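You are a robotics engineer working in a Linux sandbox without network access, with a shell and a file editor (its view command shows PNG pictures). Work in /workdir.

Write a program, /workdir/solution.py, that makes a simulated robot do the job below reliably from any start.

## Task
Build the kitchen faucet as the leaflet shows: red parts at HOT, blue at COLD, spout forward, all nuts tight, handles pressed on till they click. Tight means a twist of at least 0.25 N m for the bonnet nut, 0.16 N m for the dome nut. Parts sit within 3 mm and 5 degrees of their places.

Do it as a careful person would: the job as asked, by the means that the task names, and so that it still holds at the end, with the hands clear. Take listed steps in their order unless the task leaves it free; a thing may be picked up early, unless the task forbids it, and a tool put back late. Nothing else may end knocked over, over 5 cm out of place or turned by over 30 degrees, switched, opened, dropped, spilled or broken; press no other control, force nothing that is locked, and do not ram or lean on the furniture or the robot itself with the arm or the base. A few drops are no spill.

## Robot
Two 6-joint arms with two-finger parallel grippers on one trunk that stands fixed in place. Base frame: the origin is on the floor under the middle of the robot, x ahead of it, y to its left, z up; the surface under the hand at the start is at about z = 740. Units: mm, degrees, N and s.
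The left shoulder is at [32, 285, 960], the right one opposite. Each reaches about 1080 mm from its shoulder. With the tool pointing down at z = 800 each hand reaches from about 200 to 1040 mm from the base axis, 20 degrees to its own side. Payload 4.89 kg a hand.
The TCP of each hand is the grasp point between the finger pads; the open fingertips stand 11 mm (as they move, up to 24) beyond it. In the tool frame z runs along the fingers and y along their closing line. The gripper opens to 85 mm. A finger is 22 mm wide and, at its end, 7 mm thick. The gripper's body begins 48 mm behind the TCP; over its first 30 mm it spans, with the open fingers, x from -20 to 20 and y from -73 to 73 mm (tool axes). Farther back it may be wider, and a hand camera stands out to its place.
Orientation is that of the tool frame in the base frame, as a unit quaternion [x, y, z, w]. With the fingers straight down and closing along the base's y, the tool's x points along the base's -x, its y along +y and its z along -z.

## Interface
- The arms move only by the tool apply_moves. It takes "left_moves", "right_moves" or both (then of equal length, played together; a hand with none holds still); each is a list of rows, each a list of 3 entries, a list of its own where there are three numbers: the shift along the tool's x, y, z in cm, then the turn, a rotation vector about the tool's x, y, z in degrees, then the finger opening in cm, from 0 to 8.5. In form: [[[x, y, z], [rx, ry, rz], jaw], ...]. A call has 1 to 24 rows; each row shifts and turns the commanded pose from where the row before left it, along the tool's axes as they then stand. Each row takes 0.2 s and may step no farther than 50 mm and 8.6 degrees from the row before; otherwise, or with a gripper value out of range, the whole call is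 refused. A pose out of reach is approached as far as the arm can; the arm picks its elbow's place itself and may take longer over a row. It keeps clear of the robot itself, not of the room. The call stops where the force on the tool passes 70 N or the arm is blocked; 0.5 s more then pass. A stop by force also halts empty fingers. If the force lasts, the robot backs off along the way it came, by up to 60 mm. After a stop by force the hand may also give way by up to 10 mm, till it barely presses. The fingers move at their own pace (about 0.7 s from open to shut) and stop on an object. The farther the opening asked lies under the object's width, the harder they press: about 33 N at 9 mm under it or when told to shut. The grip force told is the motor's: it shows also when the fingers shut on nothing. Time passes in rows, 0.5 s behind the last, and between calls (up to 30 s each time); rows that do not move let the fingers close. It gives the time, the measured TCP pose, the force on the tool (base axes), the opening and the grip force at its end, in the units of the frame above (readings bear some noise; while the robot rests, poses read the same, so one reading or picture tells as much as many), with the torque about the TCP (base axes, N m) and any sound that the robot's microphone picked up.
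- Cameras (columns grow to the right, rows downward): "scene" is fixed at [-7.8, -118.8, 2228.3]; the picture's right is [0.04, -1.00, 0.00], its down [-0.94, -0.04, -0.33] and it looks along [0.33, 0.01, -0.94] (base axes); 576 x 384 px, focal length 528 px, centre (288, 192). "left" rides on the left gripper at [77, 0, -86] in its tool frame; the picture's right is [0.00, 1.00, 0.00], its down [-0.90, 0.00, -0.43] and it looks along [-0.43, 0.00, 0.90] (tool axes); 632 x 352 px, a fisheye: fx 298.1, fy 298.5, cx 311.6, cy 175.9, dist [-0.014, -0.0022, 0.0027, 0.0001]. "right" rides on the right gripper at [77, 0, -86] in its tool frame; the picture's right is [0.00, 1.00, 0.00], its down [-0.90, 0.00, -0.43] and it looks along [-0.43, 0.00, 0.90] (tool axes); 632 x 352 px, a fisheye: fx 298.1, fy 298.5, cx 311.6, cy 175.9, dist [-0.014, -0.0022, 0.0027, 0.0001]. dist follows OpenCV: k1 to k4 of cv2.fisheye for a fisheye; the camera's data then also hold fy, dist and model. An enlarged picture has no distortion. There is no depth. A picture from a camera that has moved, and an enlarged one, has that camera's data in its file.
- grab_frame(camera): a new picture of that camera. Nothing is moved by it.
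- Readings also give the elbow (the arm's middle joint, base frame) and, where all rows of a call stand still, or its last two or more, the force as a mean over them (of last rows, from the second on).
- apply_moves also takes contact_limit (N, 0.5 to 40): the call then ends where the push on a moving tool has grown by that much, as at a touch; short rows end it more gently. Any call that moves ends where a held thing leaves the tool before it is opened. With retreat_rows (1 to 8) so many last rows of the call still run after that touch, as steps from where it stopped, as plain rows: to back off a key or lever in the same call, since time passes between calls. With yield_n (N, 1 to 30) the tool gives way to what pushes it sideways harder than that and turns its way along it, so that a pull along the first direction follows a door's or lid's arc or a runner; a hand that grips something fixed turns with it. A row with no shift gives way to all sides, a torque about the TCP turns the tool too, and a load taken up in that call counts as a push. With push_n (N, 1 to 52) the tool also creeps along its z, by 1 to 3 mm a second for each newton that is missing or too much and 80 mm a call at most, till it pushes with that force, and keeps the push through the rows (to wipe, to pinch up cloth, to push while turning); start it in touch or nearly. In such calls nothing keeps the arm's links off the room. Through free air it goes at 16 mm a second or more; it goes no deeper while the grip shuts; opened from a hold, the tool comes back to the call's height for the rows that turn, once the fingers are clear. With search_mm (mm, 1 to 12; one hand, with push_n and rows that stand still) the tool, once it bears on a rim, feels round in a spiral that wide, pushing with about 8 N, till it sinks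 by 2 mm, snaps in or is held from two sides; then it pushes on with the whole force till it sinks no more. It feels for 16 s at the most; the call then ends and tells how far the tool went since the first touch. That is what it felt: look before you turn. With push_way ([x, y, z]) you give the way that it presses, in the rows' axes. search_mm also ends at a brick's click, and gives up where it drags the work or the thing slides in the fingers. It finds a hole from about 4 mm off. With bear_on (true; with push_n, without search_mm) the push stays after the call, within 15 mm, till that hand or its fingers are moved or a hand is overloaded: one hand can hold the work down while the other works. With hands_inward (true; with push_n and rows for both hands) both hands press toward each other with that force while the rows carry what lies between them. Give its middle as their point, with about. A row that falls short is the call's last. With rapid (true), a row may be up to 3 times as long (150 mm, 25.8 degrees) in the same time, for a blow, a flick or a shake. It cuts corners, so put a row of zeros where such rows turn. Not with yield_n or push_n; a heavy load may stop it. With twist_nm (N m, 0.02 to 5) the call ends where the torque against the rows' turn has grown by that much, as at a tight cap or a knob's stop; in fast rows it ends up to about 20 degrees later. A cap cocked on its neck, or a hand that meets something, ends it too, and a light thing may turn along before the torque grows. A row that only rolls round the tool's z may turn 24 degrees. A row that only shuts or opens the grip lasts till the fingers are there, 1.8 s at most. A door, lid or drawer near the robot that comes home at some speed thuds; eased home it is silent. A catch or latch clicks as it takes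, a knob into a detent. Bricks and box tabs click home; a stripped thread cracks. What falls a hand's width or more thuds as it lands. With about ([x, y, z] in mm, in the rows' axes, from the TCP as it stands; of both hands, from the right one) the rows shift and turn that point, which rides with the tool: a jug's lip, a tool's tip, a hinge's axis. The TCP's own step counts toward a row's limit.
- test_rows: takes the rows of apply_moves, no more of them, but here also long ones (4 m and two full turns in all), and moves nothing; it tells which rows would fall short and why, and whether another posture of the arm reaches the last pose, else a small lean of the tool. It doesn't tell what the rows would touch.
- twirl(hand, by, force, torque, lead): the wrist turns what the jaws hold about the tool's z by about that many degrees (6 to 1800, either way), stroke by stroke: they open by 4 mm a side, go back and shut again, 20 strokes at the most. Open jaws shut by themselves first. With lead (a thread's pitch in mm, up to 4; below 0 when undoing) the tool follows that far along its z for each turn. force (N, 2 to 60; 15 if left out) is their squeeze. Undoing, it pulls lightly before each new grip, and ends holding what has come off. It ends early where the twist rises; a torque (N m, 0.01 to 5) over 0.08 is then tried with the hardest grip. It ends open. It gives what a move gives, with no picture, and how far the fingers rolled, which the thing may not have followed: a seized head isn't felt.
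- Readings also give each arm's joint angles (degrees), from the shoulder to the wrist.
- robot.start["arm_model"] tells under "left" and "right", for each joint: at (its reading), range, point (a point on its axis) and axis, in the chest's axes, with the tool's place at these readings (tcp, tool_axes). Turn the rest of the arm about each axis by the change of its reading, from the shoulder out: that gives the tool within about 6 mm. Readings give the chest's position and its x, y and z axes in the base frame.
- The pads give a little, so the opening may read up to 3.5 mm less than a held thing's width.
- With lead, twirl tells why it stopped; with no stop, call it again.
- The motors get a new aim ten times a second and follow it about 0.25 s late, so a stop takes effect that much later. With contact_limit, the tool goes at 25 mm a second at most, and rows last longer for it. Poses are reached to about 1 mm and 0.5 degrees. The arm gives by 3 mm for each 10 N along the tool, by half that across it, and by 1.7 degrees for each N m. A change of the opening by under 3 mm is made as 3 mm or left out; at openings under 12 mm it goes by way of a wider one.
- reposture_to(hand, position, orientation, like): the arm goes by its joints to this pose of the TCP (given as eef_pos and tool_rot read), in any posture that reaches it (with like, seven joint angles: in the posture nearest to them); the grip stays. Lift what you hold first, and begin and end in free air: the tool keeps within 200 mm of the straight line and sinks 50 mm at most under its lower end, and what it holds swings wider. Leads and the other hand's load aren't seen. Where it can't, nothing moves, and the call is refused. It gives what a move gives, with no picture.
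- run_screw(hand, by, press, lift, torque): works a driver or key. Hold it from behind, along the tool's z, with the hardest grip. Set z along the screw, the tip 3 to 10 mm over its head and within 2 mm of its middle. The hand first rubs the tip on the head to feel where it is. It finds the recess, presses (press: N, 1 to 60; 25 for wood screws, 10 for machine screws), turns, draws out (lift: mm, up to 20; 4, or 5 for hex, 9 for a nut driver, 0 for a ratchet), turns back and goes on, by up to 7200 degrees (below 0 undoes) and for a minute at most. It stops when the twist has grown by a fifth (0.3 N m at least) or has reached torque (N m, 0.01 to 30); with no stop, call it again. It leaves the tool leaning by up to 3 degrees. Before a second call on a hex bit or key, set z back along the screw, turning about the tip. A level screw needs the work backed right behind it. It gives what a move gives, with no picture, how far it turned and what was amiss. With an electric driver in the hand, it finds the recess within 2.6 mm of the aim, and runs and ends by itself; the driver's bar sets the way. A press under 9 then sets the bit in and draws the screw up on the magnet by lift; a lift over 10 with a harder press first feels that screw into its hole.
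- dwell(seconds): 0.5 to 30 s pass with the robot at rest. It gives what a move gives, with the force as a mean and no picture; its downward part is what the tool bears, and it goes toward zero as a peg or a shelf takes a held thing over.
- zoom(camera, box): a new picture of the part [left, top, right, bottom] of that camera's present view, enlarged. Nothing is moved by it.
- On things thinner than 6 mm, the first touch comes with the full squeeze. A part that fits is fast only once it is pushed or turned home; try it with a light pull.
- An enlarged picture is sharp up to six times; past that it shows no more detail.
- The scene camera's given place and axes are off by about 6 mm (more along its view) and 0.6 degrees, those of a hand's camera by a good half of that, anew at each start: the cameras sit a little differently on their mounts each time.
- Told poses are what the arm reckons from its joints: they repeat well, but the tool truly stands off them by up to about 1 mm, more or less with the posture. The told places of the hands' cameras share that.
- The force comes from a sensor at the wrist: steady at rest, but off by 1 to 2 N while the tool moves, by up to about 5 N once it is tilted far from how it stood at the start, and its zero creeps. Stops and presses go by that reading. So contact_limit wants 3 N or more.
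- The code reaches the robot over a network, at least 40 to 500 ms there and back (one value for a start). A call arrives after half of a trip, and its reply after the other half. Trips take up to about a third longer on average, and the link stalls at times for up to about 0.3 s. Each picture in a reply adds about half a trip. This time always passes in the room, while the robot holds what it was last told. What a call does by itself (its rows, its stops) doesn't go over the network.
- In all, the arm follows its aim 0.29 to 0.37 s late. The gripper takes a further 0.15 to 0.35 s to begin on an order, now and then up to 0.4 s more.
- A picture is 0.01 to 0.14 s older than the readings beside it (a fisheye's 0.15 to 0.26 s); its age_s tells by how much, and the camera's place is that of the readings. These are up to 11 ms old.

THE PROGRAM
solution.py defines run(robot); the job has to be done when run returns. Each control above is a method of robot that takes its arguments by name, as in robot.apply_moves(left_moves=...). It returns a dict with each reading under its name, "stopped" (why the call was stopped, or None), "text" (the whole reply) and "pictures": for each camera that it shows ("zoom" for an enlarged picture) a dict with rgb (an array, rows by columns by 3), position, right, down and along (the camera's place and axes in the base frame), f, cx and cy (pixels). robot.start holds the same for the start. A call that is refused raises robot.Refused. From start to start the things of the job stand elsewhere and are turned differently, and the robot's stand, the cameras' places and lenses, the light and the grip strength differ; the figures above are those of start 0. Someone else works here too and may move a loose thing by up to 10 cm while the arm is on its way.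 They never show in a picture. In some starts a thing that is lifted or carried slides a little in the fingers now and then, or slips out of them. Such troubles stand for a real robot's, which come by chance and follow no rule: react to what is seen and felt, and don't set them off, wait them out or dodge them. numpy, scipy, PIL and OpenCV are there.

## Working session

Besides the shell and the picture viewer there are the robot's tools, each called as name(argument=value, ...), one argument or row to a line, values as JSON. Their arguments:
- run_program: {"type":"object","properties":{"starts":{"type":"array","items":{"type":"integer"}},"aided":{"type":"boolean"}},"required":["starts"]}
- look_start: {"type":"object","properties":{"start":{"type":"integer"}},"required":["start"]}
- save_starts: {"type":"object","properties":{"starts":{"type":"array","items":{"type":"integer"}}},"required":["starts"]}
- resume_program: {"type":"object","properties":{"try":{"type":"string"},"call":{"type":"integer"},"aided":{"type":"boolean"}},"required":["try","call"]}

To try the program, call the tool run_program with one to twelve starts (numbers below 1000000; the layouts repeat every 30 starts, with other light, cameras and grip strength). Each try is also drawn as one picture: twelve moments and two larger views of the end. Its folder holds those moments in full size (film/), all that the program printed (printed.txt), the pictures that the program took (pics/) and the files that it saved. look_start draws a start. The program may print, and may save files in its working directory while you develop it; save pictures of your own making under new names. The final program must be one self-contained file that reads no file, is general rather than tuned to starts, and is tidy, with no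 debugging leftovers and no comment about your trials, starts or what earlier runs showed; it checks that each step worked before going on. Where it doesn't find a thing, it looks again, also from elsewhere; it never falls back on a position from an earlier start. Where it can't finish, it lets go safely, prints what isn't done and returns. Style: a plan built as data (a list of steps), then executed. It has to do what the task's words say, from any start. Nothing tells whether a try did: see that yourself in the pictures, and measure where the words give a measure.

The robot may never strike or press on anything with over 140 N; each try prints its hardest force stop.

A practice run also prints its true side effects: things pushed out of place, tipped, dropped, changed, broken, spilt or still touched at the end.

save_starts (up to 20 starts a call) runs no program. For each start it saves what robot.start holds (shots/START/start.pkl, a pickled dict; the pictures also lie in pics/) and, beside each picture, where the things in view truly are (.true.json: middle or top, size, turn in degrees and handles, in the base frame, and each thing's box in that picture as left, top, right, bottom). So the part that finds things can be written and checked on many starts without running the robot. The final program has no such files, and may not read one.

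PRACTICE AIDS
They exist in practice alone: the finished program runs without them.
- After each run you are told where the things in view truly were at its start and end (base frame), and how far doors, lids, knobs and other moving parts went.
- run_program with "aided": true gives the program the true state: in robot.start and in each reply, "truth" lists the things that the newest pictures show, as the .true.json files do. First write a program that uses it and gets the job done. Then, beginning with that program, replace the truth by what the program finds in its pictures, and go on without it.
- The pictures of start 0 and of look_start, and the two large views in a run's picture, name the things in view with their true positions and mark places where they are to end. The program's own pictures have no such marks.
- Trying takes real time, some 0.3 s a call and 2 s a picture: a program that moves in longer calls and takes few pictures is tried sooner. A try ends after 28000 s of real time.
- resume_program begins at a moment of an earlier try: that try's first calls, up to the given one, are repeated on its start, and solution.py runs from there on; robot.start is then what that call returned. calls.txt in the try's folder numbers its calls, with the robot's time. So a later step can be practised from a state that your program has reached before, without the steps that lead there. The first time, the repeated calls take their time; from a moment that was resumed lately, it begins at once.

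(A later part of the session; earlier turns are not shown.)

```bash
cd /workdir; cat dev/src/35_room.py dev/src/40_motion.py dev/src/45_grips.py
```

```text
# ---------------------------------------------------------------- what stands where

@dataclass(frozen=True, eq=False)
class Part:
    """A kind of part.

    wall: width, lowest and highest level of the wall that is gripped.
    bite: the fingertips' level in a straight grip.
    pattern: its colours from above, at the given level.
    paint: for each of its colours, circles (radius, height) that bear it.
    """
    name: str
    shape: Shape
    count: int
    wall: tuple
    bite: float
    level: float
    pattern: list
    paint: dict
    reversible: bool = False


def coloured_parts(word, colour):
    return (Part(word + " handle", HANDLE, 1, (45.0, 6, 22), 8.0, 26,
                 [(band(0, 10), {colour: 1.0}), (band(15, 21), {GREY: 0.2, GREEN: -0.5, BRASS: -1.5})],
                 {colour: [(4, 26), (9, 26), (22.5, 14)], GREY: [(15, 26), (9, 0), (17, 6)]}),
            Part(word + " cartridge", CARTRIDGE, 1, (14.0, 17, 31), 20.0, 26,
                 [(band(0, 7), {colour: 1.1}), (band(0, 14), {BRASS: 0.6, GREY: -0.6}), (band(19, 24), {BRASS: -1.0})],
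                 {colour: [(7, 21), (7, 28)], BRASS: [(5, 0), (10, 7), (11, 17), (1.5, 45)]}))


HOT_HANDLE, HOT_CARTRIDGE = coloured_parts("hot", RED)
COLD_HANDLE, COLD_CARTRIDGE = coloured_parts("cold", BLUE)
BONNET_NUT = Part("bonnet nut", BONNET, 2, (39.0, 0, 14), 4.0, 16,
                  [(band(10, 18), {BRASS: 1.0}), (band(0, 6), {RED: -0.5, BLUE: -0.5}), (band(24, 28), {BRASS: -1.0})],
                  {BRASS: [(11, 15), (16, 15), (19.5, 7), (15.5, 7), (12, 12)]})
VALVE_COVER = Part("valve cover", COVER, 2, (49.4, 0, 31), 15.0, 34,
                   [(band(10, 17), {GREY: 0.4, BLACK: 0.3}), (band(19, 24), {GREY: 0.5, BLACK: 0.4}),
                    (band(0, 6), {BLACK: 0.2}), (band(33, 39), {GREEN: 0.8, WOOD: 0.8}), (band(0, 9), {SEEN: -0.8})],
                   {GREY: [(11, 35.5), (17, 35.5), (24.7, 16), (15, 33)]})
DOME_NUT = Part("dome nut", DOME, 1, (36.0, 0, 16), 4.0, 16,
                [(band(0, 8), {GREY: 0.5, BLACK: 0.3}), (band(9, 16), {GREY: 0.5, BLACK: 0.3}),
                 (band(21, 27), {GREY: -1.0})],
                {GREY: [(4, 22.7), (11, 21.4), (18, 8), (15, 0)]})
SLIP_RING = Part("slip ring", RING, 2, (36.0, 0, 4), -0.3, 6,
                 [(band(12.5, 17), {GREY: 1.0}), (band(0, 8), {GREY: -0.7}), (band(21, 26), {GREY: -0.7})],
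                 {WHITE: [(13.5, 4), (16.5, 4), (13.5, 0), (16.5, 0), (18, 2)]}, True)
SEAT_WASHER = Part("seat washer", WASHER, 2, (19.4, 0, 6), 1.6, 6,
                   [(band(0, 8), {BLACK: 1.1, GREY: 0.6}), (band(13, 18), {BLACK: -1.0, GREY: -1.0})],
                   {BLACK: [(5.5, 5.9), (8, 5.9), (5.5, 0), (8, 0), (9.7, 3)]}, True)
SWING_SPOUT = Part("swing spout", SPOUT, 1, (17.9, 0, 0), 0.0, 45,
                   [(patch(0, 0, 80, 10), {GREY: 1.3}), (patch(0, 28, 80, 6), {GREY: -1.3}),
                    (patch(0, -28, 80, 6), {GREY: -1.3})],
                   {GREY: [(15, 0), (15, 30), (19, 15)]})
TURNED_PARTS = (HOT_HANDLE, COLD_HANDLE, HOT_CARTRIDGE, COLD_CARTRIDGE, BONNET_NUT, SLIP_RING, VALVE_COVER, DOME_NUT,
                SEAT_WASHER)

BODY_PATTERN = [(patch(0, 0, 73, 158), {GREEN: -1.0, WOOD: -1.0}), (frame(60, 145, 13), {GREY: 0.5}),
                (frame(77, 162, 12), {GREEN: 0.5}), (patch(-51, 99, 8, 26), {RED: 0.5}),
                (patch(-51, -99, 8, 26), {BLUE: 0.5})]
BOARD_PATTERN = [(frame(26, 122, 8), {WOOD: 0.5}), (patch(0, 0, 34, 130), {WOOD: 0.5, GREEN: -1.0}),
                 (frame(34, 130, 8), {WOOD: -0.8})]
REST_PATTERN = [(frame(100, 22, 8), {WOOD: 0.5}), (patch(0, 0, 108, 30), {WOOD: 0.5, GREEN: -1.0}),
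                (frame(108, 30, 8), {WOOD: -0.8})]
LEAFLET_PATTERN = [(patch(12, 0, 12, 210), {GREY: 0.5, GREEN: -0.5}), (patch(-8, 0, 8, 210), {GREEN: 0.3, GREY: -0.3}),
                   (patch(12, 220, 12, 10), {GREEN: 0.2}), (patch(12, -220, 12, 10), {GREEN: 0.2})]

SEATS = {"HOT": 100.0, "POST": 0.0, "COLD": -100.0}
DECK = TABLE + 50.0
BLOCKS = {"body": [(0, 0, 75, 160, 36), (0, 0, 30, 130, 50)],
          "board": [(0, 0, 34, 130, 6), (0, 0, 9.5, 130, 15)],
          "rest": [(0, 0, 108, 30, 12), (-87.5, 0, 15, 16, 46), (77.5, 0, 10.5, 10.5, 35)],
          "leaflet": [(97, 0, 97 - 12 * k, 210, 33 * (k + 1)) for k in range(8)]}


@dataclass(eq=False)
class Thing:
    """Something loose where it was seen; part is None where it is not known which."""
    part: Part
    pose: Pose
    shape: Shape = None

    def __post_init__(self):
        self.shape = self.shape or self.part.shape

    @property
    def middle(self):
        return self.pose.apply(self.shape.middle)

    @property
    def top(self):
        return self.pose.place[2] + self.shape.height


@dataclass(frozen=True)
class Fitting:
    """A part on its seat, with the levels of its foot when it is let go and when it is home."""
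    part: Part
    seat: str
    release: float
    home: float


def disc(radius):
    return cv2.getStructuringElement(cv2.MORPH_ELLIPSE, (2 * radius + 1, 2 * radius + 1))


class Terrain:
    """A height map of the table top with a grain of 1 mm."""
    CORNER = np.array([0.0, -900.0])

    def __init__(self, heights=TABLE):
        self.heights = np.array(np.broadcast_to(heights, (1300, 1800)), np.float32)

    def cells(self, points):
        cells = np.clip(points[..., :2] - self.CORNER + 0.5, 0, np.array(self.heights.shape) - 1).astype(int)
        return cells[..., 0], cells[..., 1]

    def under(self, points):
        return self.heights[self.cells(np.asarray(points, float))]

    def add(self, points):
        np.maximum.at(self.heights, self.cells(points), points[..., 2].astype(np.float32))

    def widened(self, margin):
        return Terrain(cv2.dilate(self.heights, disc(margin) if margin < 10 else np.ones((2 * margin + 1,) * 2)))


class Room:
    """The furniture, the loose things and the fittings that are mounted."""

    def __init__(self):
        self.furniture, self.seats, self.loose, self.mounted = {}, {}, [], []
        self.ground, self.inset = Terrain(TABLE + 280), Terrain()

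    def on_seat(self, name, level):
        """The pose of something on a seat, with its x forward."""
        return Pose(at(self.seats[name], level), turn(UP * (heading(self.seats["HOT"] - self.seats["COLD"]) + 90)))

    def fixtures(self):
        bare = [Thing(None, self.on_seat(name, DECK), POST if name == "POST" else VALVE) for name in self.seats]
        return bare + [Thing(fitting.part, self.on_seat(fitting.seat, fitting.home)) for fitting in self.mounted]

    def terrain(self, aside=None):
        terrain = Terrain(self.ground.heights)
        for thing in self.fixtures() + self.loose:
            if thing is not aside:
                terrain.add(thing.pose.apply(thing.shape.surface(0.7)))
        return terrain

    def footing(self):
        """The terrain that a loose part may have come to rest on."""
        terrain = Terrain(self.ground.heights)
        for thing in self.fixtures():
            terrain.add(thing.pose.apply(thing.shape.core.surface(0.7)))
        return terrain

    def bears(self, shape, pose):
        """Whether a shape could rest in a pose: on the furniture or a fixture, and not sunk into it."""
        def sunk(points):
            return sum(thing.shape.core.contains(thing.pose.local(points)).mean() for thing in self.fixtures())

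        points = pose.apply(shape.surface(2.0))
        heights = points[:, 2] - self.ground.under(points)
        floor = TABLE if self.clear_of("body", pose.place, -shape.size) else BLOCK_TOP
        return (heights.min() < 3 or sunk(points - 3 * UP) > 0) and sunk(points) < 0.12 and points[:, 2].min() > floor - 4

    def fixtures_near(self, place):
        return [thing for thing in self.fixtures() if gap(thing.pose.place, place) < 60]

    def is_fixture(self, thing):
        return any(other.part is thing.part and np.linalg.norm(other.middle - thing.middle) < 6 for other in self.fixtures())

    def peak_of(self, seat):
        """The thing that stands highest on a seat."""
        return max(self.fixtures_near(self.seats[seat]), key=lambda thing: thing.top)

    def free_spots(self, near):
        """Bare places on the table, and a map of the distance from all that stands on it or is to."""
        terrain = self.terrain()
        terrain.add(self.on_seat("POST", DECK).apply(SPOUT.surface(3.0)))
        bare = (terrain.heights < TABLE + 1) & (self.inset.heights > 0)
        clearance = Terrain(cv2.distanceTransform(bare.astype(np.uint8), cv2.DIST_L2, 5))
        spots = level_grid(near, 600, 700, 20.0, TABLE).reshape(-1, 3)
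        return spots[clearance.under(spots) > 35], clearance

    def clear_of(self, name, points, margin):
        if name not in self.furniture:
            return np.ones(points.shape[:-1], bool)
        x, y, _ = np.moveaxis(self.furniture[name].local(points), -1, 0)
        middle_x, middle_y, half_x, half_y, _ = BLOCKS[name][0]
        return ~patch(middle_x, middle_y, half_x + margin, half_y + margin)(x, y)

    def read_furniture(self, chart):
        def find(name, pattern, z, yaws, extent, allowed):
            pose = chart.search(pattern, z, yaws, extent, allowed)
            if pose.match > 0.45:
                self.furniture[name] = pose
            elif name == "body":
                raise Setback("the faucet body is not seen")

        find("body", BODY_PATTERN, BLOCK_TOP, (-60, 60), 196, lambda grid: grid[..., 0] > 250)
        self.seats = {name: self.furniture["body"].apply([0.0, y, 0.0]) for name, y in SEATS.items()}
        find("board", BOARD_PATTERN, TABLE + 7, (-90, 84), 146, lambda grid: self.clear_of("body", grid, 20))
        find("rest", REST_PATTERN, TABLE + 12, (-90, 84), 124, lambda grid: self.clear_of("board", grid, 20))
        find("leaflet", LEAFLET_PATTERN, TABLE, (-48, 48), 232, lambda grid: grid[..., 0] > self.seats["POST"][0])
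        self.ground = Terrain()
        for name, pose in self.furniture.items():
            for x, y, half_x, half_y, height in BLOCKS[name]:
                self.ground.add(level_grid(pose.apply([x, y, 0]), half_x, half_y, 0.7, TABLE + height,
                                           heading(pose.axes[:, 0])))
        grid = level_grid([649, 0], 648, 898, 4.0, TABLE + 10)
        colours = chart.colours(grid)
        bulky = (cv2.blur(colours[..., GREEN] + colours[..., WOOD], (5, 5)) < 0.5) & self.clear_of("body", grid, 16)
        bulky = ndimage.binary_opening(bulky, disc(8), border_value=1) | ~self.clear_of("leaflet", grid, 0)
        regions, _ = ndimage.label(~bulky)
        table = ndimage.binary_opening(regions == np.bincount(regions[~bulky]).argmax(), disc(6))
        inset = 4.0 * ndimage.distance_transform_edt(table & (grid[..., 0] < self.seats["POST"][0] + 330))
        self.inset = Terrain(cv2.resize(inset, self.ground.heights.shape[::-1]))

    def missing(self, part):
        return part.count - sum(fitting.part is part for fitting in self.mounted)

    def read_parts(self, chart):
        """Finds the parts that are still loose, and whatever else lies about."""
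        grid = level_grid([600, 0], 480, 700, 2.0, TABLE)
        free = self.inset.under(grid) > 8
        grid[..., 2] = np.minimum(cv2.medianBlur(self.ground.under(grid), 5), DECK)
        grid[..., 2][~self.clear_of("board", grid, 4)] = TABLE + 12
        self.loose = []

        def strike(thing, margin=7.0):
            for point in thing.pose.apply(thing.shape.skeleton):
                free[gap(grid, point) < thing.shape.radius + margin] = False

        def note(thing):
            self.loose.append(thing)
            strike(thing)

        for fixture in self.fixtures():
            strike(fixture, 17.0)
        if self.missing(SWING_SPOUT) and (pose := self.find_spout(chart)).match > 0.4:
            note(Thing(SWING_SPOUT, pose))
        layers = {level: chart.colours(grid + UP * level) for level in {part.level for part in TURNED_PARTS}}
        for part in TURNED_PARTS:
            scores = correlate(layers[part.level], part.pattern, 2.0, 40)
            for _ in range(self.missing(part)):
                best = np.unravel_index(np.argmax(scores * free), scores.shape)
                if scores[best] * free[best] > 0.45:
                    note(Thing(part, self.standing_at(grid[best], float(scores[best]))))
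        for thing in self.loose:
            strike(thing, 12.0)
        colours = layers[6]
        coloured = colours[..., [BRASS, RED, BLUE]].sum(-1) + colours[..., BLACK] * (grid[..., 2] < DECK)
        odd = np.where(self.clear_of("body", grid, 16), colours[..., SEEN] - colours[..., GREEN] - colours[..., WOOD],
                       coloured * ~self.clear_of("body", grid, -4))
        blobs, count = ndimage.label(ndimage.binary_opening((odd > 0.7) & free, np.ones((3, 3))))
        for blob in (grid[blobs == k + 1] for k in range(count)):
            if 35 < len(blob) < 1000 and self.inset.under(blob).min() > 14:
                note(Thing(None, self.standing_at(blob.mean(0)), WASHER if len(blob) < 120 else BONNET))

    def standing_at(self, place, match=0.0):
        return Pose(at(place, np.percentile(self.ground.under(level_grid(place, 8, 8, 2.0, TABLE)), 70)), match=match)

    def find_spout(self, chart):
        """The spout's pose that lays its middle line on metal in all views."""
        bar = chart.search(SWING_SPOUT.pattern, TABLE + 40, (-90, 84), 90,
                           lambda grid: self.clear_of("body", grid, 8) & (self.inset.under(grid) > 25))
        near = sorted(zip(chart.views, chart.classes), key=lambda pair: gap(pair[0].place, bar.place))[:5]
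        metals = [classes[..., [GREY, BLACK, SEEN]] @ np.float32([1, 0.5, -0.5]) / 255 + 0.5 for _, classes in near]
        points = np.vstack([SPOUT.skeleton[1:], circle_points([(15.5, 4), (15.5, 26)], 8)])

        def fit(pose, sigma):
            blurred = [cv2.GaussianBlur(metal, (0, 0), sigma) for metal in metals]

            def moved(twist):
                return pose.moved(twist * [1, 1, 1, 0.02, 0.01, 0.01])

            def misfit(twist):
                placed = moved(twist).apply(points)
                return np.concatenate([1 - ndimage.map_coordinates(image, view.project(placed).T[::-1], order=1, cval=0.5)
                                       for (view, _), image in zip(near, blurred)])

            result = least_squares(misfit, np.zeros(6), max_nfev=30)
            return Pose(moved(result.x).place, moved(result.x).axes, 1 - float(result.fun.mean()))

        fits = []
        for yaw, roll in itertools.product((0, 180), (-80, 0, 80)):
            axes = bar.axes @ turn(UP * yaw) @ turn([roll, 0, 0]) @ turn([0, 12, 0])
            pose = Pose(at(bar.place, TABLE + (35 if roll == 0 else 20)) - axes @ [75, 0, 36], axes)
            for sigma in (7.0, 3.5, 1.5):
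                pose = fit(pose, sigma)
            fits.append(pose)
        return best_of(fits)


# ---------------------------------------------------------------- moving about

PARKING = np.array([380.0, 520.0, 1080.0])
FLIGHT_LEVEL = TABLE + 120.0
CARRY_LEVEL = TABLE + 52.0


@functools.cache
def gripper_points(*openings):
    """Points all through the gripper at these openings, its camera and its flange, in the tool's axes."""
    boxes = [box for opening in openings for box in finger_boxes(opening)[:-1]]
    boxes += [finger_boxes(85.0)[-1], ([55, -28, -125], [100, 28, -72]), ([-42, -42, -200], [42, 42, -110])]
    points = []
    for low, high in boxes:
        step = 3.5 if high[2] > 0 else 12.0
        ticks = [np.linspace(a, b, int((b - a) / step) + 2) for a, b in zip(low, high)]
        points.append(np.stack(np.meshgrid(*ticks), -1).reshape(-1, 3))
    return np.vstack(points)


def arm_points(hand, pose, openings):
    """Points of the gripper and of the forearm's underside, with the tool at a pose."""
    plane = turn(UP * hand.wrist(pose.place, pose.axes)[2])
    forearm = level_grid(plane @ [-150, 60 * hand.side, 0], 200, 110, 20.0, -58.0, heading(plane[:, 0]))
    return np.vstack([pose.apply(gripper_points(*openings)), pose.apply(-242 * UP) + forearm.reshape(-1, 3)])


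@dataclass
class Option:
    """A pose for a tool, the fingers' openings there, and the last straight stretch that leads to it."""
    cost: float
    hand: Hand
    pose: Pose
    openings: tuple
    runup: np.ndarray = field(default_factory=lambda: np.zeros(3))

    @property
    def start(self):
        return Pose(self.pose.place - self.runup, self.pose.axes)

    def like(self, other, angle):
        return (np.linalg.norm(self.pose.place - other.pose.place) < 15
                and np.linalg.norm(turn_of(self.pose.axes.T @ other.pose.axes)) < angle)


def cheapest(options, *extras):
    """Options in the order of their whole cost; the extra costs are worked out only where they matter."""
    heap = sorted((option.cost, k, 0) for k, option in enumerate(options))
    while heap:
        cost, k, stage = heapq.heappop(heap)
        if stage == len(extras):
            yield options[k]
        elif (extra := extras[stage](options[k])) < 40:
            heapq.heappush(heap, (cost + extra, k, stage + 1))


class Pilot:
    """Takes the hands about, clear of each other and of all that the room holds.

    tried: grips that were tried before; where a thing still lies there, other ones are preferred.
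    """

    def __init__(self, room, hands):
        self.room, self.hands, self.tried = room, hands, []

    def approach(self, options, aside=None):
        """Goes to the start of the best option that is clear and within reach, and gives that option or None."""
        terrain = self.room.terrain(aside)
        layers = [(terrain.widened(margin), weight, clear) for margin, weight, clear in
                  ((1, 500.0, 1.0), (4, 7.0, -1.5), (9, 2.0, -1.5))]

        def effort(option):
            hand, goal = option.hand, option.pose
            spin = abs(hand.twist(goal.place, goal.axes) - hand.twist(hand.place, hand.axes))
            return (max(hand.strain(pose.place, pose.axes) for pose in (option.start, goal)) + spin / 150
                    + gap(goal.place, hand.place) / 500 + gap(goal.place, hand.base) / 500
                    + 4 * sum(option.like(other, 32) for other in self.tried))

        def risk(option):
            points = arm_points(option.hand, option.pose, option.openings)
            points = np.vstack([points - share * option.runup for share in (0.0, 0.3, 1.0)])
            return sum(weight * ramp(np.max(layer.under(points) - points[:, 2]), clear, clear + 4)
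                       for layer, weight, clear in layers)

        refused = []
        for option in cheapest(options, effort, risk):
            if any(option.hand is other.hand and option.like(other, 9) for other in refused):
                continue
            hand = option.hand
            self.make_way(hand)
            route = self.route(hand, option.start, option.openings[0])
            if hand.reaches(route + [option.pose]):
                if not hand.load:
                    hand.jaw = option.openings[0]
                hand.follow(route)
                return option
            refused.append(option)
            if len(refused) == 30:
                break
        return None

    def make_way(self, hand):
        for other in self.hands:
            if other is not hand:
                self.park(other)

    def park(self, hand):
        goal = Pose(PARKING * [1, hand.side, 1], tool())
        if np.linalg.norm(hand.place - goal.place) > 10:
            hand.follow(self.route(hand, goal, hand.jaw))

    def route(self, hand, goal, opening):
        """Poses that lead up, across at a safe height and down to a goal; round the leaflet if that is shorter."""
        terrain = self.room.terrain().widened(16)
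        routes = [self.crossing(hand, [], goal, opening, terrain)]
        top = max(pose.place[2] for pose in routes[0])
        if "leaflet" in self.room.furniture and top > max(hand.place[2], goal.place[2], TABLE + 220) + 1:
            left, right, front = self.room.furniture["leaflet"].apply([[-110, 330, 0], [-110, -330, 0], [-250, 0, 0]])
            routes += [self.crossing(hand, vias, goal, opening, terrain)
                       for vias in ([left], [right], [front], [left, right], [right, left])]
        route = min(routes, key=lambda poses: np.abs(np.diff([pose.place for pose in poses], axis=0) * [1, 1, 3]).sum())
        rise = [Pose(place, hand.axes) for place in subdivided(np.array([hand.place, route[1].place]), 18.0)]
        sink = [Pose(place, goal.axes) for place in subdivided(np.array([route[-2].place, goal.place]), 18.0)]
        return (rise[1:] + rise[-1:] if len(rise) > 2 else []) + route[2:-1] + (sink if len(sink) > 2 else [goal])

    @staticmethod
    def crossing(hand, vias, goal, opening, terrain):
        """The hand's pose, poses along a line through the vias that keep over the terrain, and the goal."""
        start = hand.pose
        line = np.array([start.place, *vias, goal.place])
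        lengths = np.concatenate([[0], np.cumsum(gap(line[1:], line[:-1]) + 1e-3)])
        spin = abs(hand.twist(goal.place, goal.axes) - hand.twist(start.place, start.axes))
        shares = np.linspace(0, 1, int(max(lengths[-1] / 30, (spin + angle_between(start.axis, goal.axis)) / 7)) + 2)
        places = np.stack([np.interp(shares * lengths[-1], lengths, line[:, k]) for k in range(3)], -1)
        places[:, 2] = np.interp(shares, [0, 1], line[[0, -1], 2])
        least = np.minimum(np.interp(shares, [0, 1], gap(line[[0, -1]], hand.base)), 320)
        outward = (places - hand.base) * [1, 1, 0]
        places += unit(outward) * np.maximum(least - gap(places, hand.base), 0)[:, None]
        poses = [Pose(*pair) for pair in zip(places, hand.between(start, goal, places, shares))]
        levels = []
        for pose in poses:
            points = arm_points(hand, pose, (float(round(hand.opening)), opening))
            if hand.load:
                points = np.vstack([points, pose.carrying(hand.held).apply(hand.load.shape.surface(5.0))])
            rise = np.max(np.maximum(terrain.under(points) + 14, CARRY_LEVEL) - points[:, 2])
            levels.append(max(pose.place[2] + rise, 0.0 if hand.load else FLIGHT_LEVEL))
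        levels = np.maximum(places[:, 2], ndimage.grey_dilation(levels, structure=-12.0 * np.maximum(
            np.abs(np.arange(-12, 13)) - 1, 0), mode="nearest"))
        return [start] + [Pose(at(pose.place, level), pose.axes) for pose, level in zip(poses, levels)] + [goal]


# ---------------------------------------------------------------- ways to grip and to lie

SPOUT_STANCE = turn([0.0, -11.0, 0.0]) @ UP


def tube_point(x):
    return np.array([x, 0.0, np.interp(x, SPOUT.tube[:3, 0], SPOUT.tube[:3, 2])])


def gripping_at(point, axes, width, across=0.0, depth=0.0):
    """The tool pose that has a point between the pads, a depth behind the fingertips."""
    return Pose(point - axes @ [across, 0.0, tip_length(width) - depth], axes)


def straight_grip(part):
    """The tool's pose in a part's axes in which it is mounted."""
    if part is SWING_SPOUT:
        return gripping_at(tube_point(60), tool(), part.wall[0], depth=8.0)
    return gripping_at(UP * part.bite, tool(), part.wall[0])


def spout_grips():
    """Grips on the spout's tube in which the hand's camera sees the hub."""
    for x, roll, spin, lean, depth in itertools.product((32, 60, 70, 85, 100, 115), range(-170, 181, 10), (0, 180),
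                                                        (0, -15, 15, -30, 30), (8, 5, 3)):
        axes = turn(unit(tube_point(x + 1) - tube_point(x)) * roll) @ tool(spin, lean)
        grip = gripping_at(tube_point(x), axes, SWING_SPOUT.wall[0], depth=depth)
        sights = grip.local(SPOUT.core.middle) + [[0, 0, 0], [0, 0, 40]] - CAMERA_PLACE
        if angle_between(sights, CAMERA_AXES[:, 2]).max() < 27:
            yield abs(x - 60) / 12 + abs(roll) / 6 + abs(lean) / 10 + (8 - depth) / 3, grip


@functools.cache
def grips(part):
    """Tool poses in a part's axes that hold it well, each with a cost that grows with its slant."""
    if part is SWING_SPOUT:
        return list(spout_grips())
    width, low, high = part.wall
    wall = np.linspace(low, high, 25)[:, None] * UP
    fingers = gripper_points(width + 1.0)
    found = []
    for lean, across, higher in itertools.product(range(-170, 181, 10), (0, -4, 4, -8, 8), (0, 1.5, 3, 5, 8)):
        grip = gripping_at(wall[12], tool(0, lean), width, across, wall[12, 2] - part.bite - higher)
        x, _, z = grip.local(wall).T
        held = np.mean((np.abs(x) < 10) & (z < tip_length(width)))
        if held * (high - low) > 3.4 and not part.shape.contains(grip.apply(fingers)).any():
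            found.append((abs(lean) / 8 + abs(across) / 8 + higher / 4 + 3 * (1 - held), grip))
    least = min(cost for cost, _ in found)
    return [(cost - least, Pose(turn(UP * spin) @ grip.place, turn(UP * spin) @ grip.axes))
            for cost, grip in found for spin in range(0, 360, 15)]


def is_straight(part, grip):
    """Whether a part that is gripped so can be mounted."""
    if part is SWING_SPOUT:
        return grip.axes[0, 0] < 0 and grip.place[0] < 78 and angle_between(grip.axis, -UP) < 17
    return angle_between(grip.axis, -UP) < 11


def lying(shape, axes, spot):
    """The pose in which a shape with these axes rests on a spot."""
    return Pose(spot - at(axes @ shape.middle, (shape.surface(3.0) @ axes[2]).min()), axes)


def judged(part, pose, views):
    """A pose whose match is lessened where the part's paint is not borne out."""
    shares = []
    for paint, circles in part.paint.items():
        points, hits = circle_points(circles, 24), []
        placed = pose.apply(points)
        for view in views:
            shown = ~part.shape.core.hides(points, pose.local(view.place)) & shown_in(view, placed, part.shape)
            hits.extend(tints(sample(view.rgb, view.project(placed[None])))[paint][0, shown])
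        if len(hits) > 8:
            shares.append(np.mean(hits))
    return Pose(pose.place, pose.axes, pose.match * float(ramp(min(shares, default=0.0), 0.3, 0.7)))


def by_hub(pose, views):
    """The spout's pose with the match of its hub, whose edges show better than those of the shiny tube."""
    return Pose(pose.place, pose.axes, refine(SPOUT.core, pose, views, SHIFT, (0.8, 0.5)).match)


def fit_pose(part, pose, views):
    """A part's pose in close views, from one that is roughly right."""
    shape = part.shape
    if part is SWING_SPOUT:
        guesses = [Pose(pose.apply(SPOUT.middle - turn([roll, 0, 0]) @ SPOUT.middle), pose.axes @ turn([roll, 0, 0]))
                   for roll in (0, -15, 15, -30, 30)]
        return by_hub(best_of(seek(shape, guess, views, 10, 8, FREE, (4, 3, 2, 1.2, 0.8, 0.5)) for guess in guesses), views)
    upright = judged(part, seek(shape, Pose(pose.place), views, 8, 4, SHIFT), views)
    free = judged(part, squared(shape, seek(shape, pose, views, 8, 4, FREE), views), views)
    return free if free.match > upright.match + 0.03 else upright


def squared(shape, pose, views):
    """A turned part's pose, made upright if it nearly is."""
    return refine(shape, Pose(pose.place), views, SHIFT) if pose.tilt < 3 else pose


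def search_poses(part, spot, views, ground, reach):
    """The likeliest poses of a turned part that lies or leans in any way within reach of a spot."""
    shape, spot = part.shape, at(spot, ground.under(level_grid(spot, 12, 12, 2.0, TABLE)).max())
    guesses = [judged(part, slides(shape, lying(shape, swing(UP, axis), spot), views, 1, reach, 0, ground)[0], views)
               for axis in directions(130) if axis[2] > -0.1 or not part.reversible]
    for guess in sorted(guesses, key=lambda guess: -guess.match)[:10]:
        pose = seek(shape, guess, views, 4, 6, FREE, (2, 1.5, 1.2, 0.8, 0.5, 0.35))
        if part.reversible and pose.tilt > 90:
            pose = pose.carrying(Pose(UP * shape.height, DOWNWARD, pose.match))
        yield judged(part, squared(shape, pose, views), views)


def fit_fixture(fixture, views):
    """The pose of a valve, cartridge or post, found by its colours among the grey things round it."""
    guesses = slides(fixture.shape, fixture.pose, [view.in_hues() for view in views], 6, 7)
    return best_of(refine(fixture.shape, guess, views, LEVEL, (0.8, 0.5, 0.35)) for guess in guesses)


def fit_swing(pose, views):
    """The pose of the spout on its post, however it is swung."""
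    guess = best_of(slides(SPOUT, Pose(pose.place, turn(UP * yaw) @ pose.axes), views, 1, 1.6)[0]
                    for yaw in np.arange(-45, 46, 0.75))
    return refine(SPOUT, guess, views, FREE, (2, 1.2, 0.8, 0.5))


def holds_washer(valve, views):
    """Whether a valve's bore is dark, and its rim bright all round."""
    circles = valve.apply(circle_points([(r, VALVE.height) for r in (4, 6, 8, 12.6)], 24).reshape(4, -1, 3))
    reds = [sample(view.rgb, view.project(circles))[..., 0] for view in views]
    return all(np.median(red[:3]) < 0.35 * np.percentile(red[3], 15) for red in reds)
```

```bash
cd /workdir; cat dev/src/50_job.py dev/src/60_plan.py
```

```text
# ---------------------------------------------------------------- the job

STATIONS = np.array([(380, 430), (580, 430), (780, 430), (780, 140), (580, 140), (380, 140)], float)
NUDGES = 0.7 * np.array([(0, 0, 0), (0, 0, 0), (1, 0, 0), (-1, 0, 0), (0, 1, 0), (0, -1, 0),
                         (1.4, 1.4, 0), (-1.4, -1.4, 0), (1.4, -1.4, 0), (-1.4, 1.4, 0)])


class Job:
    """The actions that the plan's steps name; each raises Setback unless it has seen that it worked."""

    def __init__(self, robot):
        self.robot = robot
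        self.hands = [Hand(robot, "left"), Hand(robot, "right")]
        self.room = Room()
        self.pilot = Pilot(self.room, self.hands)
        self.surveys, self.overview, self.hints = 0, [], []
        self.able, self.barred = self.hands, set()
        self.retrying = False

    # ---- looking

    def survey(self):
        """Looks over the whole table from above, each time from somewhat elsewhere."""
        shift = 35.0 * np.sin(self.surveys * np.array([2.4, 4.0]))
        self.surveys += 1
        self.overview = []
        for hand in self.hands:
            for station in (STATIONS + shift) * [1, hand.side]:
                if self.pilot.approach([Option(0, hand, Pose(at(station, PARKING[2]), tool()), (85.0,))]):
                    self.overview.append((hand, hand.look(at(station - [20, 0], TABLE), 330)))
        self.read_overview()

    def read_overview(self):
        for hand, view in self.overview:
            view.mount_at(hand.mount)
        chart = Chart([view for _, view in self.overview])
        self.room.read_furniture(chart)
        self.room.read_parts(chart)

    def calibrate(self, index):
        """Finds how a hand's camera sits on its mount, from the letters on the body seen from many sides."""
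        hand, body = self.hands[index], self.room.furniture["body"]
        places = {"HOT": body.apply([-51, 99, 0]), "COLD": body.apply([-51, -99, 0])}
        near, far = ("HOT", "COLD") if hand.side > 0 else ("COLD", "HOT")
        middle, aside = (places[near] + places[far]) / 2, [0, 45 * hand.side, 0]
        sightings = []
        for place, z, yaw, words in ((middle + aside, 1000, -90, places), (middle - aside, 1000, 90, places),
                                     (places[far], 870, 90, [far]), (places[far], 850, 0, [far]),
                                     (places[near], 880, -90, [near]), (places[near], 850, 0, [near]),
                                     (places[near], 880, 90, [near])):
            inward = unit(at(hand.base - place, 0))
            if self.pilot.approach([Option(shift / 10, hand, Pose(at(place + shift * inward, z), tool(yaw * hand.side)),
                                           (85.0,)) for shift in (0, 25, 50)]):
                for word in words:
                    view = hand.look(places[word], 48)
                    pixels = letters(view, word, places[word], heading(body.axes[:, 0]))
                    if pixels is not None:
                        sightings.append((view, word, pixels))
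        hand.mount = solve_mount(sightings)

    def look(self, hand, point, radius):
        view = hand.look(point, radius)
        view.screens = self.room.fixtures_near(point)
        return view

    def close_views(self, point, radius):
        """Two pictures that show a radius round a point, taken well apart."""
        height = max(165.0, 2.6 * radius, FLIGHT_LEVEL - CAMERA_PLACE[2] - point[2])
        views = []
        while len(views) < 2:
            options = []
            for hand, spin, way, lift in itertools.product(self.hands, range(-180, 180, 30), (1, -1), (0, 40, 90)):
                axes = tool(yaw_of(hand.axes) + spin)
                eye = point + axes @ np.array([0.25, 0.25 * way, -1.0]) * (height + lift)
                if all(gap(eye, view.place) > 0.4 * height for view in views):
                    options.append(Option(lift / 30, hand, Pose(eye - axes @ CAMERA_PLACE, axes), (85.0,)))
            views.append(self.look(self.reach(options, "a place to look from").hand, point, radius))
        return views

    def inspect(self, part, guess, reach=12.0):
        """A loose part's pose within reach of a guess, and the pictures that show it."""
        shape = part.shape
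        views = self.close_views(guess.apply(shape.middle), shape.size + reach + 8)
        pose = fit_pose(part, guess, views)
        if part is not SWING_SPOUT:
            pose.match *= self.room.bears(shape, pose)
            if pose.match < 0.85:
                others = search_poses(part, guess.apply(shape.middle), views, self.room.footing(), reach)
                pose = best_of([pose] + [other for other in others
                                         if other.match > pose.match + 0.04 and self.room.bears(shape, other)])
        return pose, views

    def candidates(self, part, near):
        """Things that may be a loose part of a kind, the likeliest first; in between it is looked for anew."""
        def known(kinds):
            return sorted((thing for thing in self.room.loose + self.hints if thing.part in kinds), key=lambda thing: (
                thing.part is not part, thing in self.hints, self.room.clear_of("body", thing.middle, 0),
                gap(thing.middle, near)))

        yield from known([part])[:1]
        self.survey()
        yield from known([part, None])
        for seat in self.room.seats if part is not SWING_SPOUT else ():
            pose, _ = self.inspect(part, self.room.on_seat(seat, DECK), 72.0)
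            if pose.match > 0.4:
                yield Thing(part, pose)
        self.survey()
        yield from known([part, None, *TURNED_PARTS])

    def locate(self, part, near):
        """A loose part of a kind, seen closely."""
        for thing in self.candidates(part, near):
            pose, views = self.inspect(part, thing.pose)
            if pose.sure and not self.room.is_fixture(Thing(part, pose)):
                return self.note(Thing(part, pose), thing), views
        raise Setback(f"no {part.name} is found")

    def note(self, thing, instead=None):
        """Enters a thing that was seen closely, in the place of what was thought to be there."""
        def stays(other):
            same = 12 if other.part not in (None, thing.part) else thing.shape.radius + 6
            return other is not instead and gap(other.middle, thing.pose.apply(thing.shape.skeleton)).min() > same

        self.hints = [hint for hint in self.hints if stays(hint)]
        self.room.loose = [other for other in self.room.loose if stays(other)] + [thing]
        return thing

    def sits(self, fitting, level):
        """Whether a part sits on its seat at a level; one that is seen there in another way is noted as loose."""
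        part, core, goal = fitting.part, fitting.part.shape.core, self.room.on_seat(fitting.seat, level)
        views = self.close_views(goal.apply(core.middle), core.size + 20)
        if part is SEAT_WASHER:
            if holds_washer(fit_fixture(self.room.peak_of(fitting.seat), views), views):
                return True
        else:
            for freedom in (SHIFT, FREE):
                pose = judged(part, seek(core, goal, views, 5, 2, freedom), views)
                if pose.sure and np.all(np.abs(pose.place - goal.place) < [4.5, 4.5, 2.4]) and pose.tilt < 6:
                    return True
        if fitting not in self.room.mounted:
            pose, _ = self.inspect(part, goal, 30.0)
            if pose.match > (0.75 if part in (SLIP_RING, DOME_NUT) else 0.55) and not self.room.is_fixture(Thing(part, pose)):
                self.note(Thing(part, pose))
        return False

    def watch(self, hand):
        """Looks at how the load sits in the fingers, and gives its pose."""
        part, shape, guess = hand.load, hand.load.shape, hand.load_pose
        views = [self.look(hand, guess.apply(shape.core.middle), shape.radius + 20)]
        if part is SWING_SPOUT:
            pose = by_hub(seek(shape, guess, views, 6, 6, FREE, (2, 1.2, 0.8, 0.5, 0.35)), views)
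        else:
            pose = refine(shape, guess, views)
            if pose.match < 0.6 or gap(pose.place, guess.place) > 0.8:
                rise, freedom = (0, LEVEL) if part is SEAT_WASHER else (6, FREE)
                slid = seek(shape, guess, views, 6, rise, freedom, (2, 1.2, 0.8, 0.5, 0.35))
                pose = slid if slid.match > pose.match + 0.08 else pose
        if pose.match < 0.42:
            raise Setback(f"the {part.name} has slid in the fingers")
        hand.held = hand.pose.relative(pose)
        return pose

    # ---- handling

    def reach(self, options, what, aside=None):
        option = self.pilot.approach(options, aside)
        if not option:
            raise Setback(f"no hand gets to {what}")
        return option

    def straddle(self, thing, views, options):
        """Brings a hand's fingers down on a thing after a last look; gives the hand."""
        part, shape = thing.part, thing.shape
        option = self.reach(options, f"the {part.name}", thing)
        hand, grip = option.hand, thing.pose.relative(option.pose)
        self.pilot.tried.append(option)
        view = self.look(hand, thing.pose.apply(shape.core.middle), min(shape.size + 15, 75))
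        last = judged(part, seek(shape.core, thing.pose, [view], 3), [view])
        if last.match < 0.7 * min(thing.pose.match, 0.6) or gap(last.place, thing.pose.place) > 2.5:
            raise Setback(f"the {part.name} is no longer where it was seen")
        thing.pose = refine(shape, thing.pose, views + [view], SHIFT if thing.pose.tilt < 1 else FREE)
        goal = thing.pose.carrying(grip).place
        for _ in range(3):
            hand.feel(goal - hand.aim.place, 6.0)
            if np.linalg.norm(goal - hand.place) < 1:
                break
        if np.linalg.norm(goal - hand.place) > 2:
            raise Setback(f"the fingers are stopped short of the {part.name}")
        return hand

    def grasp(self, part, seat, near):
        """Takes up a loose part, if it can be done in the grip and by a hand that suit its seat."""
        thing, views = self.locate(part, near)
        self.able = [hand for hand in self.hands if (hand, part, seat) not in self.barred and any(
            hand.strain(option.pose.place, option.pose.axes) < 20
            for option in self.seatings(hand, part, straight_grip(part), self.room.on_seat(seat, DECK + 20)))]
        self.able = self.able or self.hands
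        width, options = part.wall[0], []
        for cost, grip in grips(part):
            if thing.pose.axes[2] @ grip.axis < -0.63:
                pose, straight = thing.pose.carrying(grip), is_straight(part, grip)
                options += [Option(cost + (14 - spare) / 4 + (0 if straight and hand in self.able else 8), hand, pose,
                                   (width + spare, width), 40 * pose.axis) for hand in self.hands for spare in (14, 7)]
        hand = self.straddle(thing, views, options)
        hand.set_jaw(0.0 if part is SWING_SPOUT else width - (4.0 if part is SEAT_WASHER else 5.5))
        if not (hand.gripping and -3.5 < hand.opening - width < 2):
            hand.set_jaw(width + 7)
            raise Setback(f"the fingers do not hold the {part.name}")
        self.room.loose.remove(thing)
        view = self.look(hand, thing.pose.apply(part.shape.core.middle), part.shape.radius + 20)
        hand.load, hand.held = part, hand.pose.relative(seek(part.shape.core, thing.pose, [view], 2.5))
        return hand

    @staticmethod
    def seatings(hand, part, grip, goal, rise=0.0):
        """The options for a hand to bring a part that it holds in a grip to a goal on a seat."""
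        spins = range(-24, 25, 6) if part is SWING_SPOUT else range(0, 360, 15)
        return [Option(abs(spin) / 4 if part is SWING_SPOUT else 0, hand,
                       Pose(goal.place, turn(UP * spin) @ goal.axes).carrying(grip), (part.wall[0] + 9,), -UP * rise)
                for spin in spins]

    def let_go(self, hand):
        width, hand.load = hand.load.wall[0], None
        hand.set_jaw(width + 9)
        hand.shift(-45 * hand.pose.axis)

    def set_down(self, hand):
        """Stands the load on a free spot, as upright as the grip allows, for a hand that can mount it."""
        part, shape, grip = hand.load, hand.load.shape, hand.held.inverse
        spots, clearance = self.room.free_spots(hand.place)
        stance = DOWNWARD @ hand.held.axes @ (SPOUT_STANCE if part is SWING_SPOUT else UP)
        stance *= -1 if part.reversible and stance[2] < 0 else 1
        options = []
        for (short, penalty), yaw in itertools.product(((0, 0), (10, 2), (20, 4), (30, 7), (90, 15)), range(0, 360, 20)):
            axes = turn(UP * yaw) @ swing(stance, UP, short) @ DOWNWARD
            if angle_between(axes[:, 2], -UP) < 51:
                resting = lying(shape, axes @ hand.held.axes, np.zeros(3))
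                room = clearance.under(spots[:, None] + resting.apply(shape.skeleton)).min(1) - shape.radius
                again = resting.carrying(straight_grip(part)) if part is SWING_SPOUT else Pose(30 * UP, DOWNWARD)
                costs = (penalty + 6 * ramp(room, 70, 30) + 99 * (room < 25) + gap(spots, hand.place) / 300
                         + np.min([other.strain(spots + again.place, again.axes) for other in self.able], 0))
                whole = costs + hand.strain(spots + resting.apply(grip.place), axes)
                options += [Option(costs[k], hand, Pose(spots[k] + resting.apply(grip.place), axes),
                                   (part.wall[0] + 9,), -25 * UP) for k in np.argsort(whole)[:20] if costs[k] < 60]
        option = self.reach(options, f"a free spot for the {part.name}")
        hand.feel(option.runup - UP)
        pose = hand.load_pose
        if angle_between(pose.axis, UP) < 40 and part is not SWING_SPOUT:
            pose = Pose(at(pose.apply(shape.middle), TABLE))
        self.note(Thing(part, pose))
        self.let_go(hand)

    def bring(self, fitting, entry):
        """Gives a hand that holds a part upright over its seat; it is set down and gripped anew if need be."""
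        part, goal = fitting.part, self.room.on_seat(fitting.seat, fitting.release + 3)
        for _ in range(4):
            hand = self.grasp(part, fitting.seat, goal.apply([120, 0, 0]))
            if hand in self.able and is_straight(part, hand.held.inverse):
                if self.pilot.approach(self.seatings(hand, part, hand.held.inverse, goal, entry + 25 - goal.place[2])):
                    return hand
                self.barred.add((hand, part, fitting.seat))
            self.set_down(hand)
        raise Setback(f"the {part.name} is not gripped straight")

    def sight_seat(self, hand, fitting):
        """Looks past the load at its seat, and notes just where that is."""
        peak = self.room.peak_of(fitting.seat)
        shifts = [[0, 58, 0], [0, -58, 0]] + [[-37, 0, 0]] * (fitting.part is not SWING_SPOUT)
        self.reach([Option(abs(shift[1]) / 10, hand, Pose(hand.pose.apply(shift), hand.axes), (fitting.part.wall[0],))
                    for shift in shifts], "a view of the seat")
        view = self.look(hand, at(peak.middle, peak.top - 8), 34)
        view.screens.append(Thing(hand.load, hand.load_pose))
        pose = fit_fixture(peak, [view])
        if not pose.sure:
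            raise Setback(f"the {fitting.seat} seat is not seen where it was")
        self.room.seats[fitting.seat] = pose.place

    def align(self, hand, place):
        """Holds the load upright with its foot at a place."""
        for count in range(4):
            pose = self.watch(hand) if count else hand.load_pose
            goal = Pose(place, swing(pose.axis, UP) @ pose.axes).carrying(hand.held.inverse)
            hand.follow([Pose(at(goal.place, max(goal.place[2], hand.place[2] - 12)), goal.axes), goal], 12.0)
            if count and gap(pose.place, place) < 1.0 and pose.tilt < 2:
                return

    def lower(self, hand, level):
        """Lets the load down till its foot is at a level or is stuck; tells whether it got there."""
        while True:
            before = hand.load_pose.place[2]
            hand.feel(UP * (level - before))
            now = self.watch(hand).place[2]
            if now < level + 2.5 or now > before - 1.5:
                return now < level + 2.5

    # ---- the steps

    def mount(self, fitting):
        """Puts a part onto its seat."""
        part = fitting.part
        level = fitting.home if part in (SEAT_WASHER, SLIP_RING) else fitting.release
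        if not (self.retrying and self.sits(fitting, level)):
            entry = self.room.peak_of(fitting.seat).top
            hand = self.bring(fitting, entry)
            self.sight_seat(hand, fitting)
            for nudge in NUDGES:
                self.align(hand, at(self.room.seats[fitting.seat], entry + 3) + nudge)
                if self.lower(hand, fitting.release):
                    break
                entry = min(entry, hand.load_pose.place[2])
                hand.shift(3 * UP)
            else:
                raise Setback(f"the {part.name} does not go onto its seat")
            self.note(Thing(part, hand.load_pose))
            self.let_go(hand)
            if not self.sits(fitting, level):
                raise Setback(f"the {part.name} does not sit right")
        self.room.mounted.append(fitting)
        self.room.loose = [thing for thing in self.room.loose if thing.part is not part
                           or self.room.missing(part) and gap(thing.middle, self.room.seats[fitting.seat]) > 20]

    def work_on(self, fitting, grip, opening):
        """Brings a hand into a grip on a mounted part, turned in any way about its axis."""
        part = fitting.part
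        guess = self.room.on_seat(fitting.seat, (fitting.release + fitting.home) / 2)
        views = self.close_views(guess.apply(part.shape.middle), part.shape.size + 20)
        thing = Thing(part, fit_pose(part, guess, views))
        if not thing.pose.sure:
            raise Setback(f"the {part.name} is not seen on its seat")
        thing.pose = Pose(thing.pose.place, match=thing.pose.match)
        return self.straddle(thing, views, [
            Option(0, hand, Pose(thing.pose.place, turn(UP * spin)).carrying(grip), (opening,), -30 * UP)
            for hand in self.hands for spin in range(0, 360, 15)])

    def tighten(self, fitting, torque):
        """Runs a nut down till the twist has risen to a torque."""
        part = fitting.part
        hand = self.work_on(fitting, straight_grip(part), part.wall[0] + 12)
        for _ in range(3):
            reply = hand.read(self.robot.twirl(hand=hand.name, by=1800, force=20, torque=torque, lead=1.5))
            if tight := "torque asked" in (reply["stopped"] or ""):
                break
        hand.jaw = hand.opening
        hand.shift(45 * UP)
        if not (tight and self.sits(fitting, fitting.home)):
            raise Setback(f"the {part.name} is not tight")

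    def press(self, fitting):
        """Presses a handle down with shut fingers till it clicks."""
        clicks = sum(hand.clicks for hand in self.hands)
        hand = self.work_on(fitting, gripping_at(UP * (HANDLE.height + 1), tool(), 0.0), 0.0)
        hand.feel(-6 * UP)
        for force in (22, 32, 42, 52):
            hand.play(hand.still(6), push_n=force)
            if clicked := sum(each.clicks for each in self.hands) > clicks:
                break
        hand.shift(45 * UP)
        if not ((clicked or self.retrying) and self.sits(fitting, fitting.home)):
            raise Setback(f"the {fitting.part.name} has not clicked")

    def clear_way(self, spout):
        """Moves the parts aside that the spout would cover."""
        for _ in range(4):
            line = self.room.on_seat(spout.seat, spout.home).apply(SPOUT.skeleton)
            covered = [thing for thing in self.room.loose
                       if thing.part in (SLIP_RING, DOME_NUT) and gap(thing.middle, line).min() < 60]
            if not covered:
                return
            self.set_down(self.grasp(covered[0].part, spout.seat, covered[0].middle))

    def aim(self, spout, nut, torque):
        """Swings the spout forward by closing the fingers on it, and tries its nut afterwards."""
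        for _ in range(5):
            goal = self.room.on_seat(spout.seat, spout.home)
            pose = fit_swing(goal, self.close_views(goal.apply(SPOUT.middle), SPOUT.size + 20))
            if pose.match < 0.15:
                raise Setback("the spout is not seen on its post")
            error = wrap(heading(pose.axes[:, 0]) - heading(goal.axes[:, 0]))
            if abs(error) < 1.5:
                return
            step = np.clip(error, -12, 12)
            goal = Pose(at(pose.place, spout.home), turn(UP * (error - step)) @ goal.axes)
            opening = float(round(32 + 4 * abs(step)))
            options = [Option(0, hand, goal.carrying(gripping_at(np.array([100, 0, 43.7]), tool(spin), 17.0, depth=16.0)),
                              (opening,), -50 * UP) for hand in self.hands for spin in (0, 180)]
            option = self.reach(options, "the spout")
            if option.hand.feel(option.runup, 6.0):
                raise Setback("the fingers are stopped short of the spout")
            option.hand.set_jaw(16.0)
            option.hand.set_jaw(30.0)
            option.hand.shift(55 * UP)
            self.tighten(nut, torque)
        raise Setback("the spout does not stay forward")

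    def free_hands(self):
        """Puts down what the hands hold, or notes where they lost it, and parks them."""
        for hand in self.hands:
            for _ in range(2):
                with contextlib.suppress(Setback):
                    hand.set_jaw(hand.jaw)
                    if hand.load:
                        self.set_down(hand)
            if hand.load:
                self.hints.append(Thing(hand.load, self.room.standing_at(hand.load_pose.place)))
                if hand.gripping:
                    hand.feel(UP * (TABLE - hand.load_pose.place[2]))
                self.let_go(hand)
            elif hand.place[2] < FLIGHT_LEVEL:
                hand.shift(-45 * hand.pose.axis)
        for hand in sorted(self.hands, key=lambda hand: hand.place[2]):
            self.pilot.park(hand)


# ---------------------------------------------------------------- the plan

BONNET_TORQUE, DOME_TORQUE = 0.38, 0.26
ATTEMPTS = 6

VALVES = ("HOT", "COLD")
WASHERS = [Fitting(SEAT_WASHER, seat, 812.3, 794.0) for seat in VALVES]
CARTRIDGES = [Fitting(part, seat, 800.0, 800.0) for part, seat in zip((HOT_CARTRIDGE, COLD_CARTRIDGE), VALVES)]
BONNETS = [Fitting(BONNET_NUT, seat, 810.0, 804.7) for seat in VALVES]
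COVERS = [Fitting(VALVE_COVER, seat, 790.0, 790.0) for seat in VALVES]
HANDLES = [Fitting(part, seat, 833.4, 832.0) for part, seat in zip((HOT_HANDLE, COLD_HANDLE), VALVES)]
LOWER_RING = Fitting(SLIP_RING, "POST", 791.0, 790.0)
SPOUT_ON_POST = Fitting(SWING_SPOUT, "POST", 794.0, 794.0)
UPPER_RING = Fitting(SLIP_RING, "POST", 825.5, 824.4)
DOME_ON_POST = Fitting(DOME_NUT, "POST", 833.3, 828.5)


def named(fitting):
    return f"the {fitting.part.name} at {fitting.seat}"


def mounting(fitting):
    return f"mount {named(fitting)}", Job.mount, fitting


PLAN = [
    ("look over the table", Job.survey),
    ("calibrate the left camera", Job.calibrate, 0),
    ("calibrate the right camera", Job.calibrate, 1),
    ("chart the table", Job.read_overview),
    *map(mounting, WASHERS + CARTRIDGES),
    *[step for nut in BONNETS for step in (mounting(nut), (f"tighten {named(nut)}", Job.tighten, nut, BONNET_TORQUE))],
    *map(mounting, COVERS),
    *[step for handle in HANDLES for step in (mounting(handle), (f"press {named(handle)}", Job.press, handle))],
    mounting(LOWER_RING),
    ("clear the way for the spout", Job.clear_way, SPOUT_ON_POST),
    *map(mounting, (SPOUT_ON_POST, UPPER_RING, DOME_ON_POST)),
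    (f"tighten {named(DOME_ON_POST)}", Job.tighten, DOME_ON_POST, DOME_TORQUE),
    ("aim the spout forward", Job.aim, SPOUT_ON_POST, DOME_ON_POST, DOME_TORQUE),
]


def carry_out(job, title, action, *arguments):
    """Tries a step; after a setback it frees the hands, looks over the table and tries again."""
    for count in range(ATTEMPTS):
        job.retrying = count > 0
        try:
            if job.retrying:
                job.free_hands()
                job.survey()
            action(job, *arguments)
            return True
        except (Setback, job.robot.Refused) as setback:
            print(f"{title}: {setback}")
    return False


def run(robot):
    job = Job(robot)
    left_over = list(itertools.dropwhile(lambda step: carry_out(job, *step), PLAN))
    with contextlib.suppress(Setback, robot.Refused):
        job.free_hands()
    print("Not done: " + "; ".join(step[0] for step in left_over) if left_over else "The faucet is built.")
```

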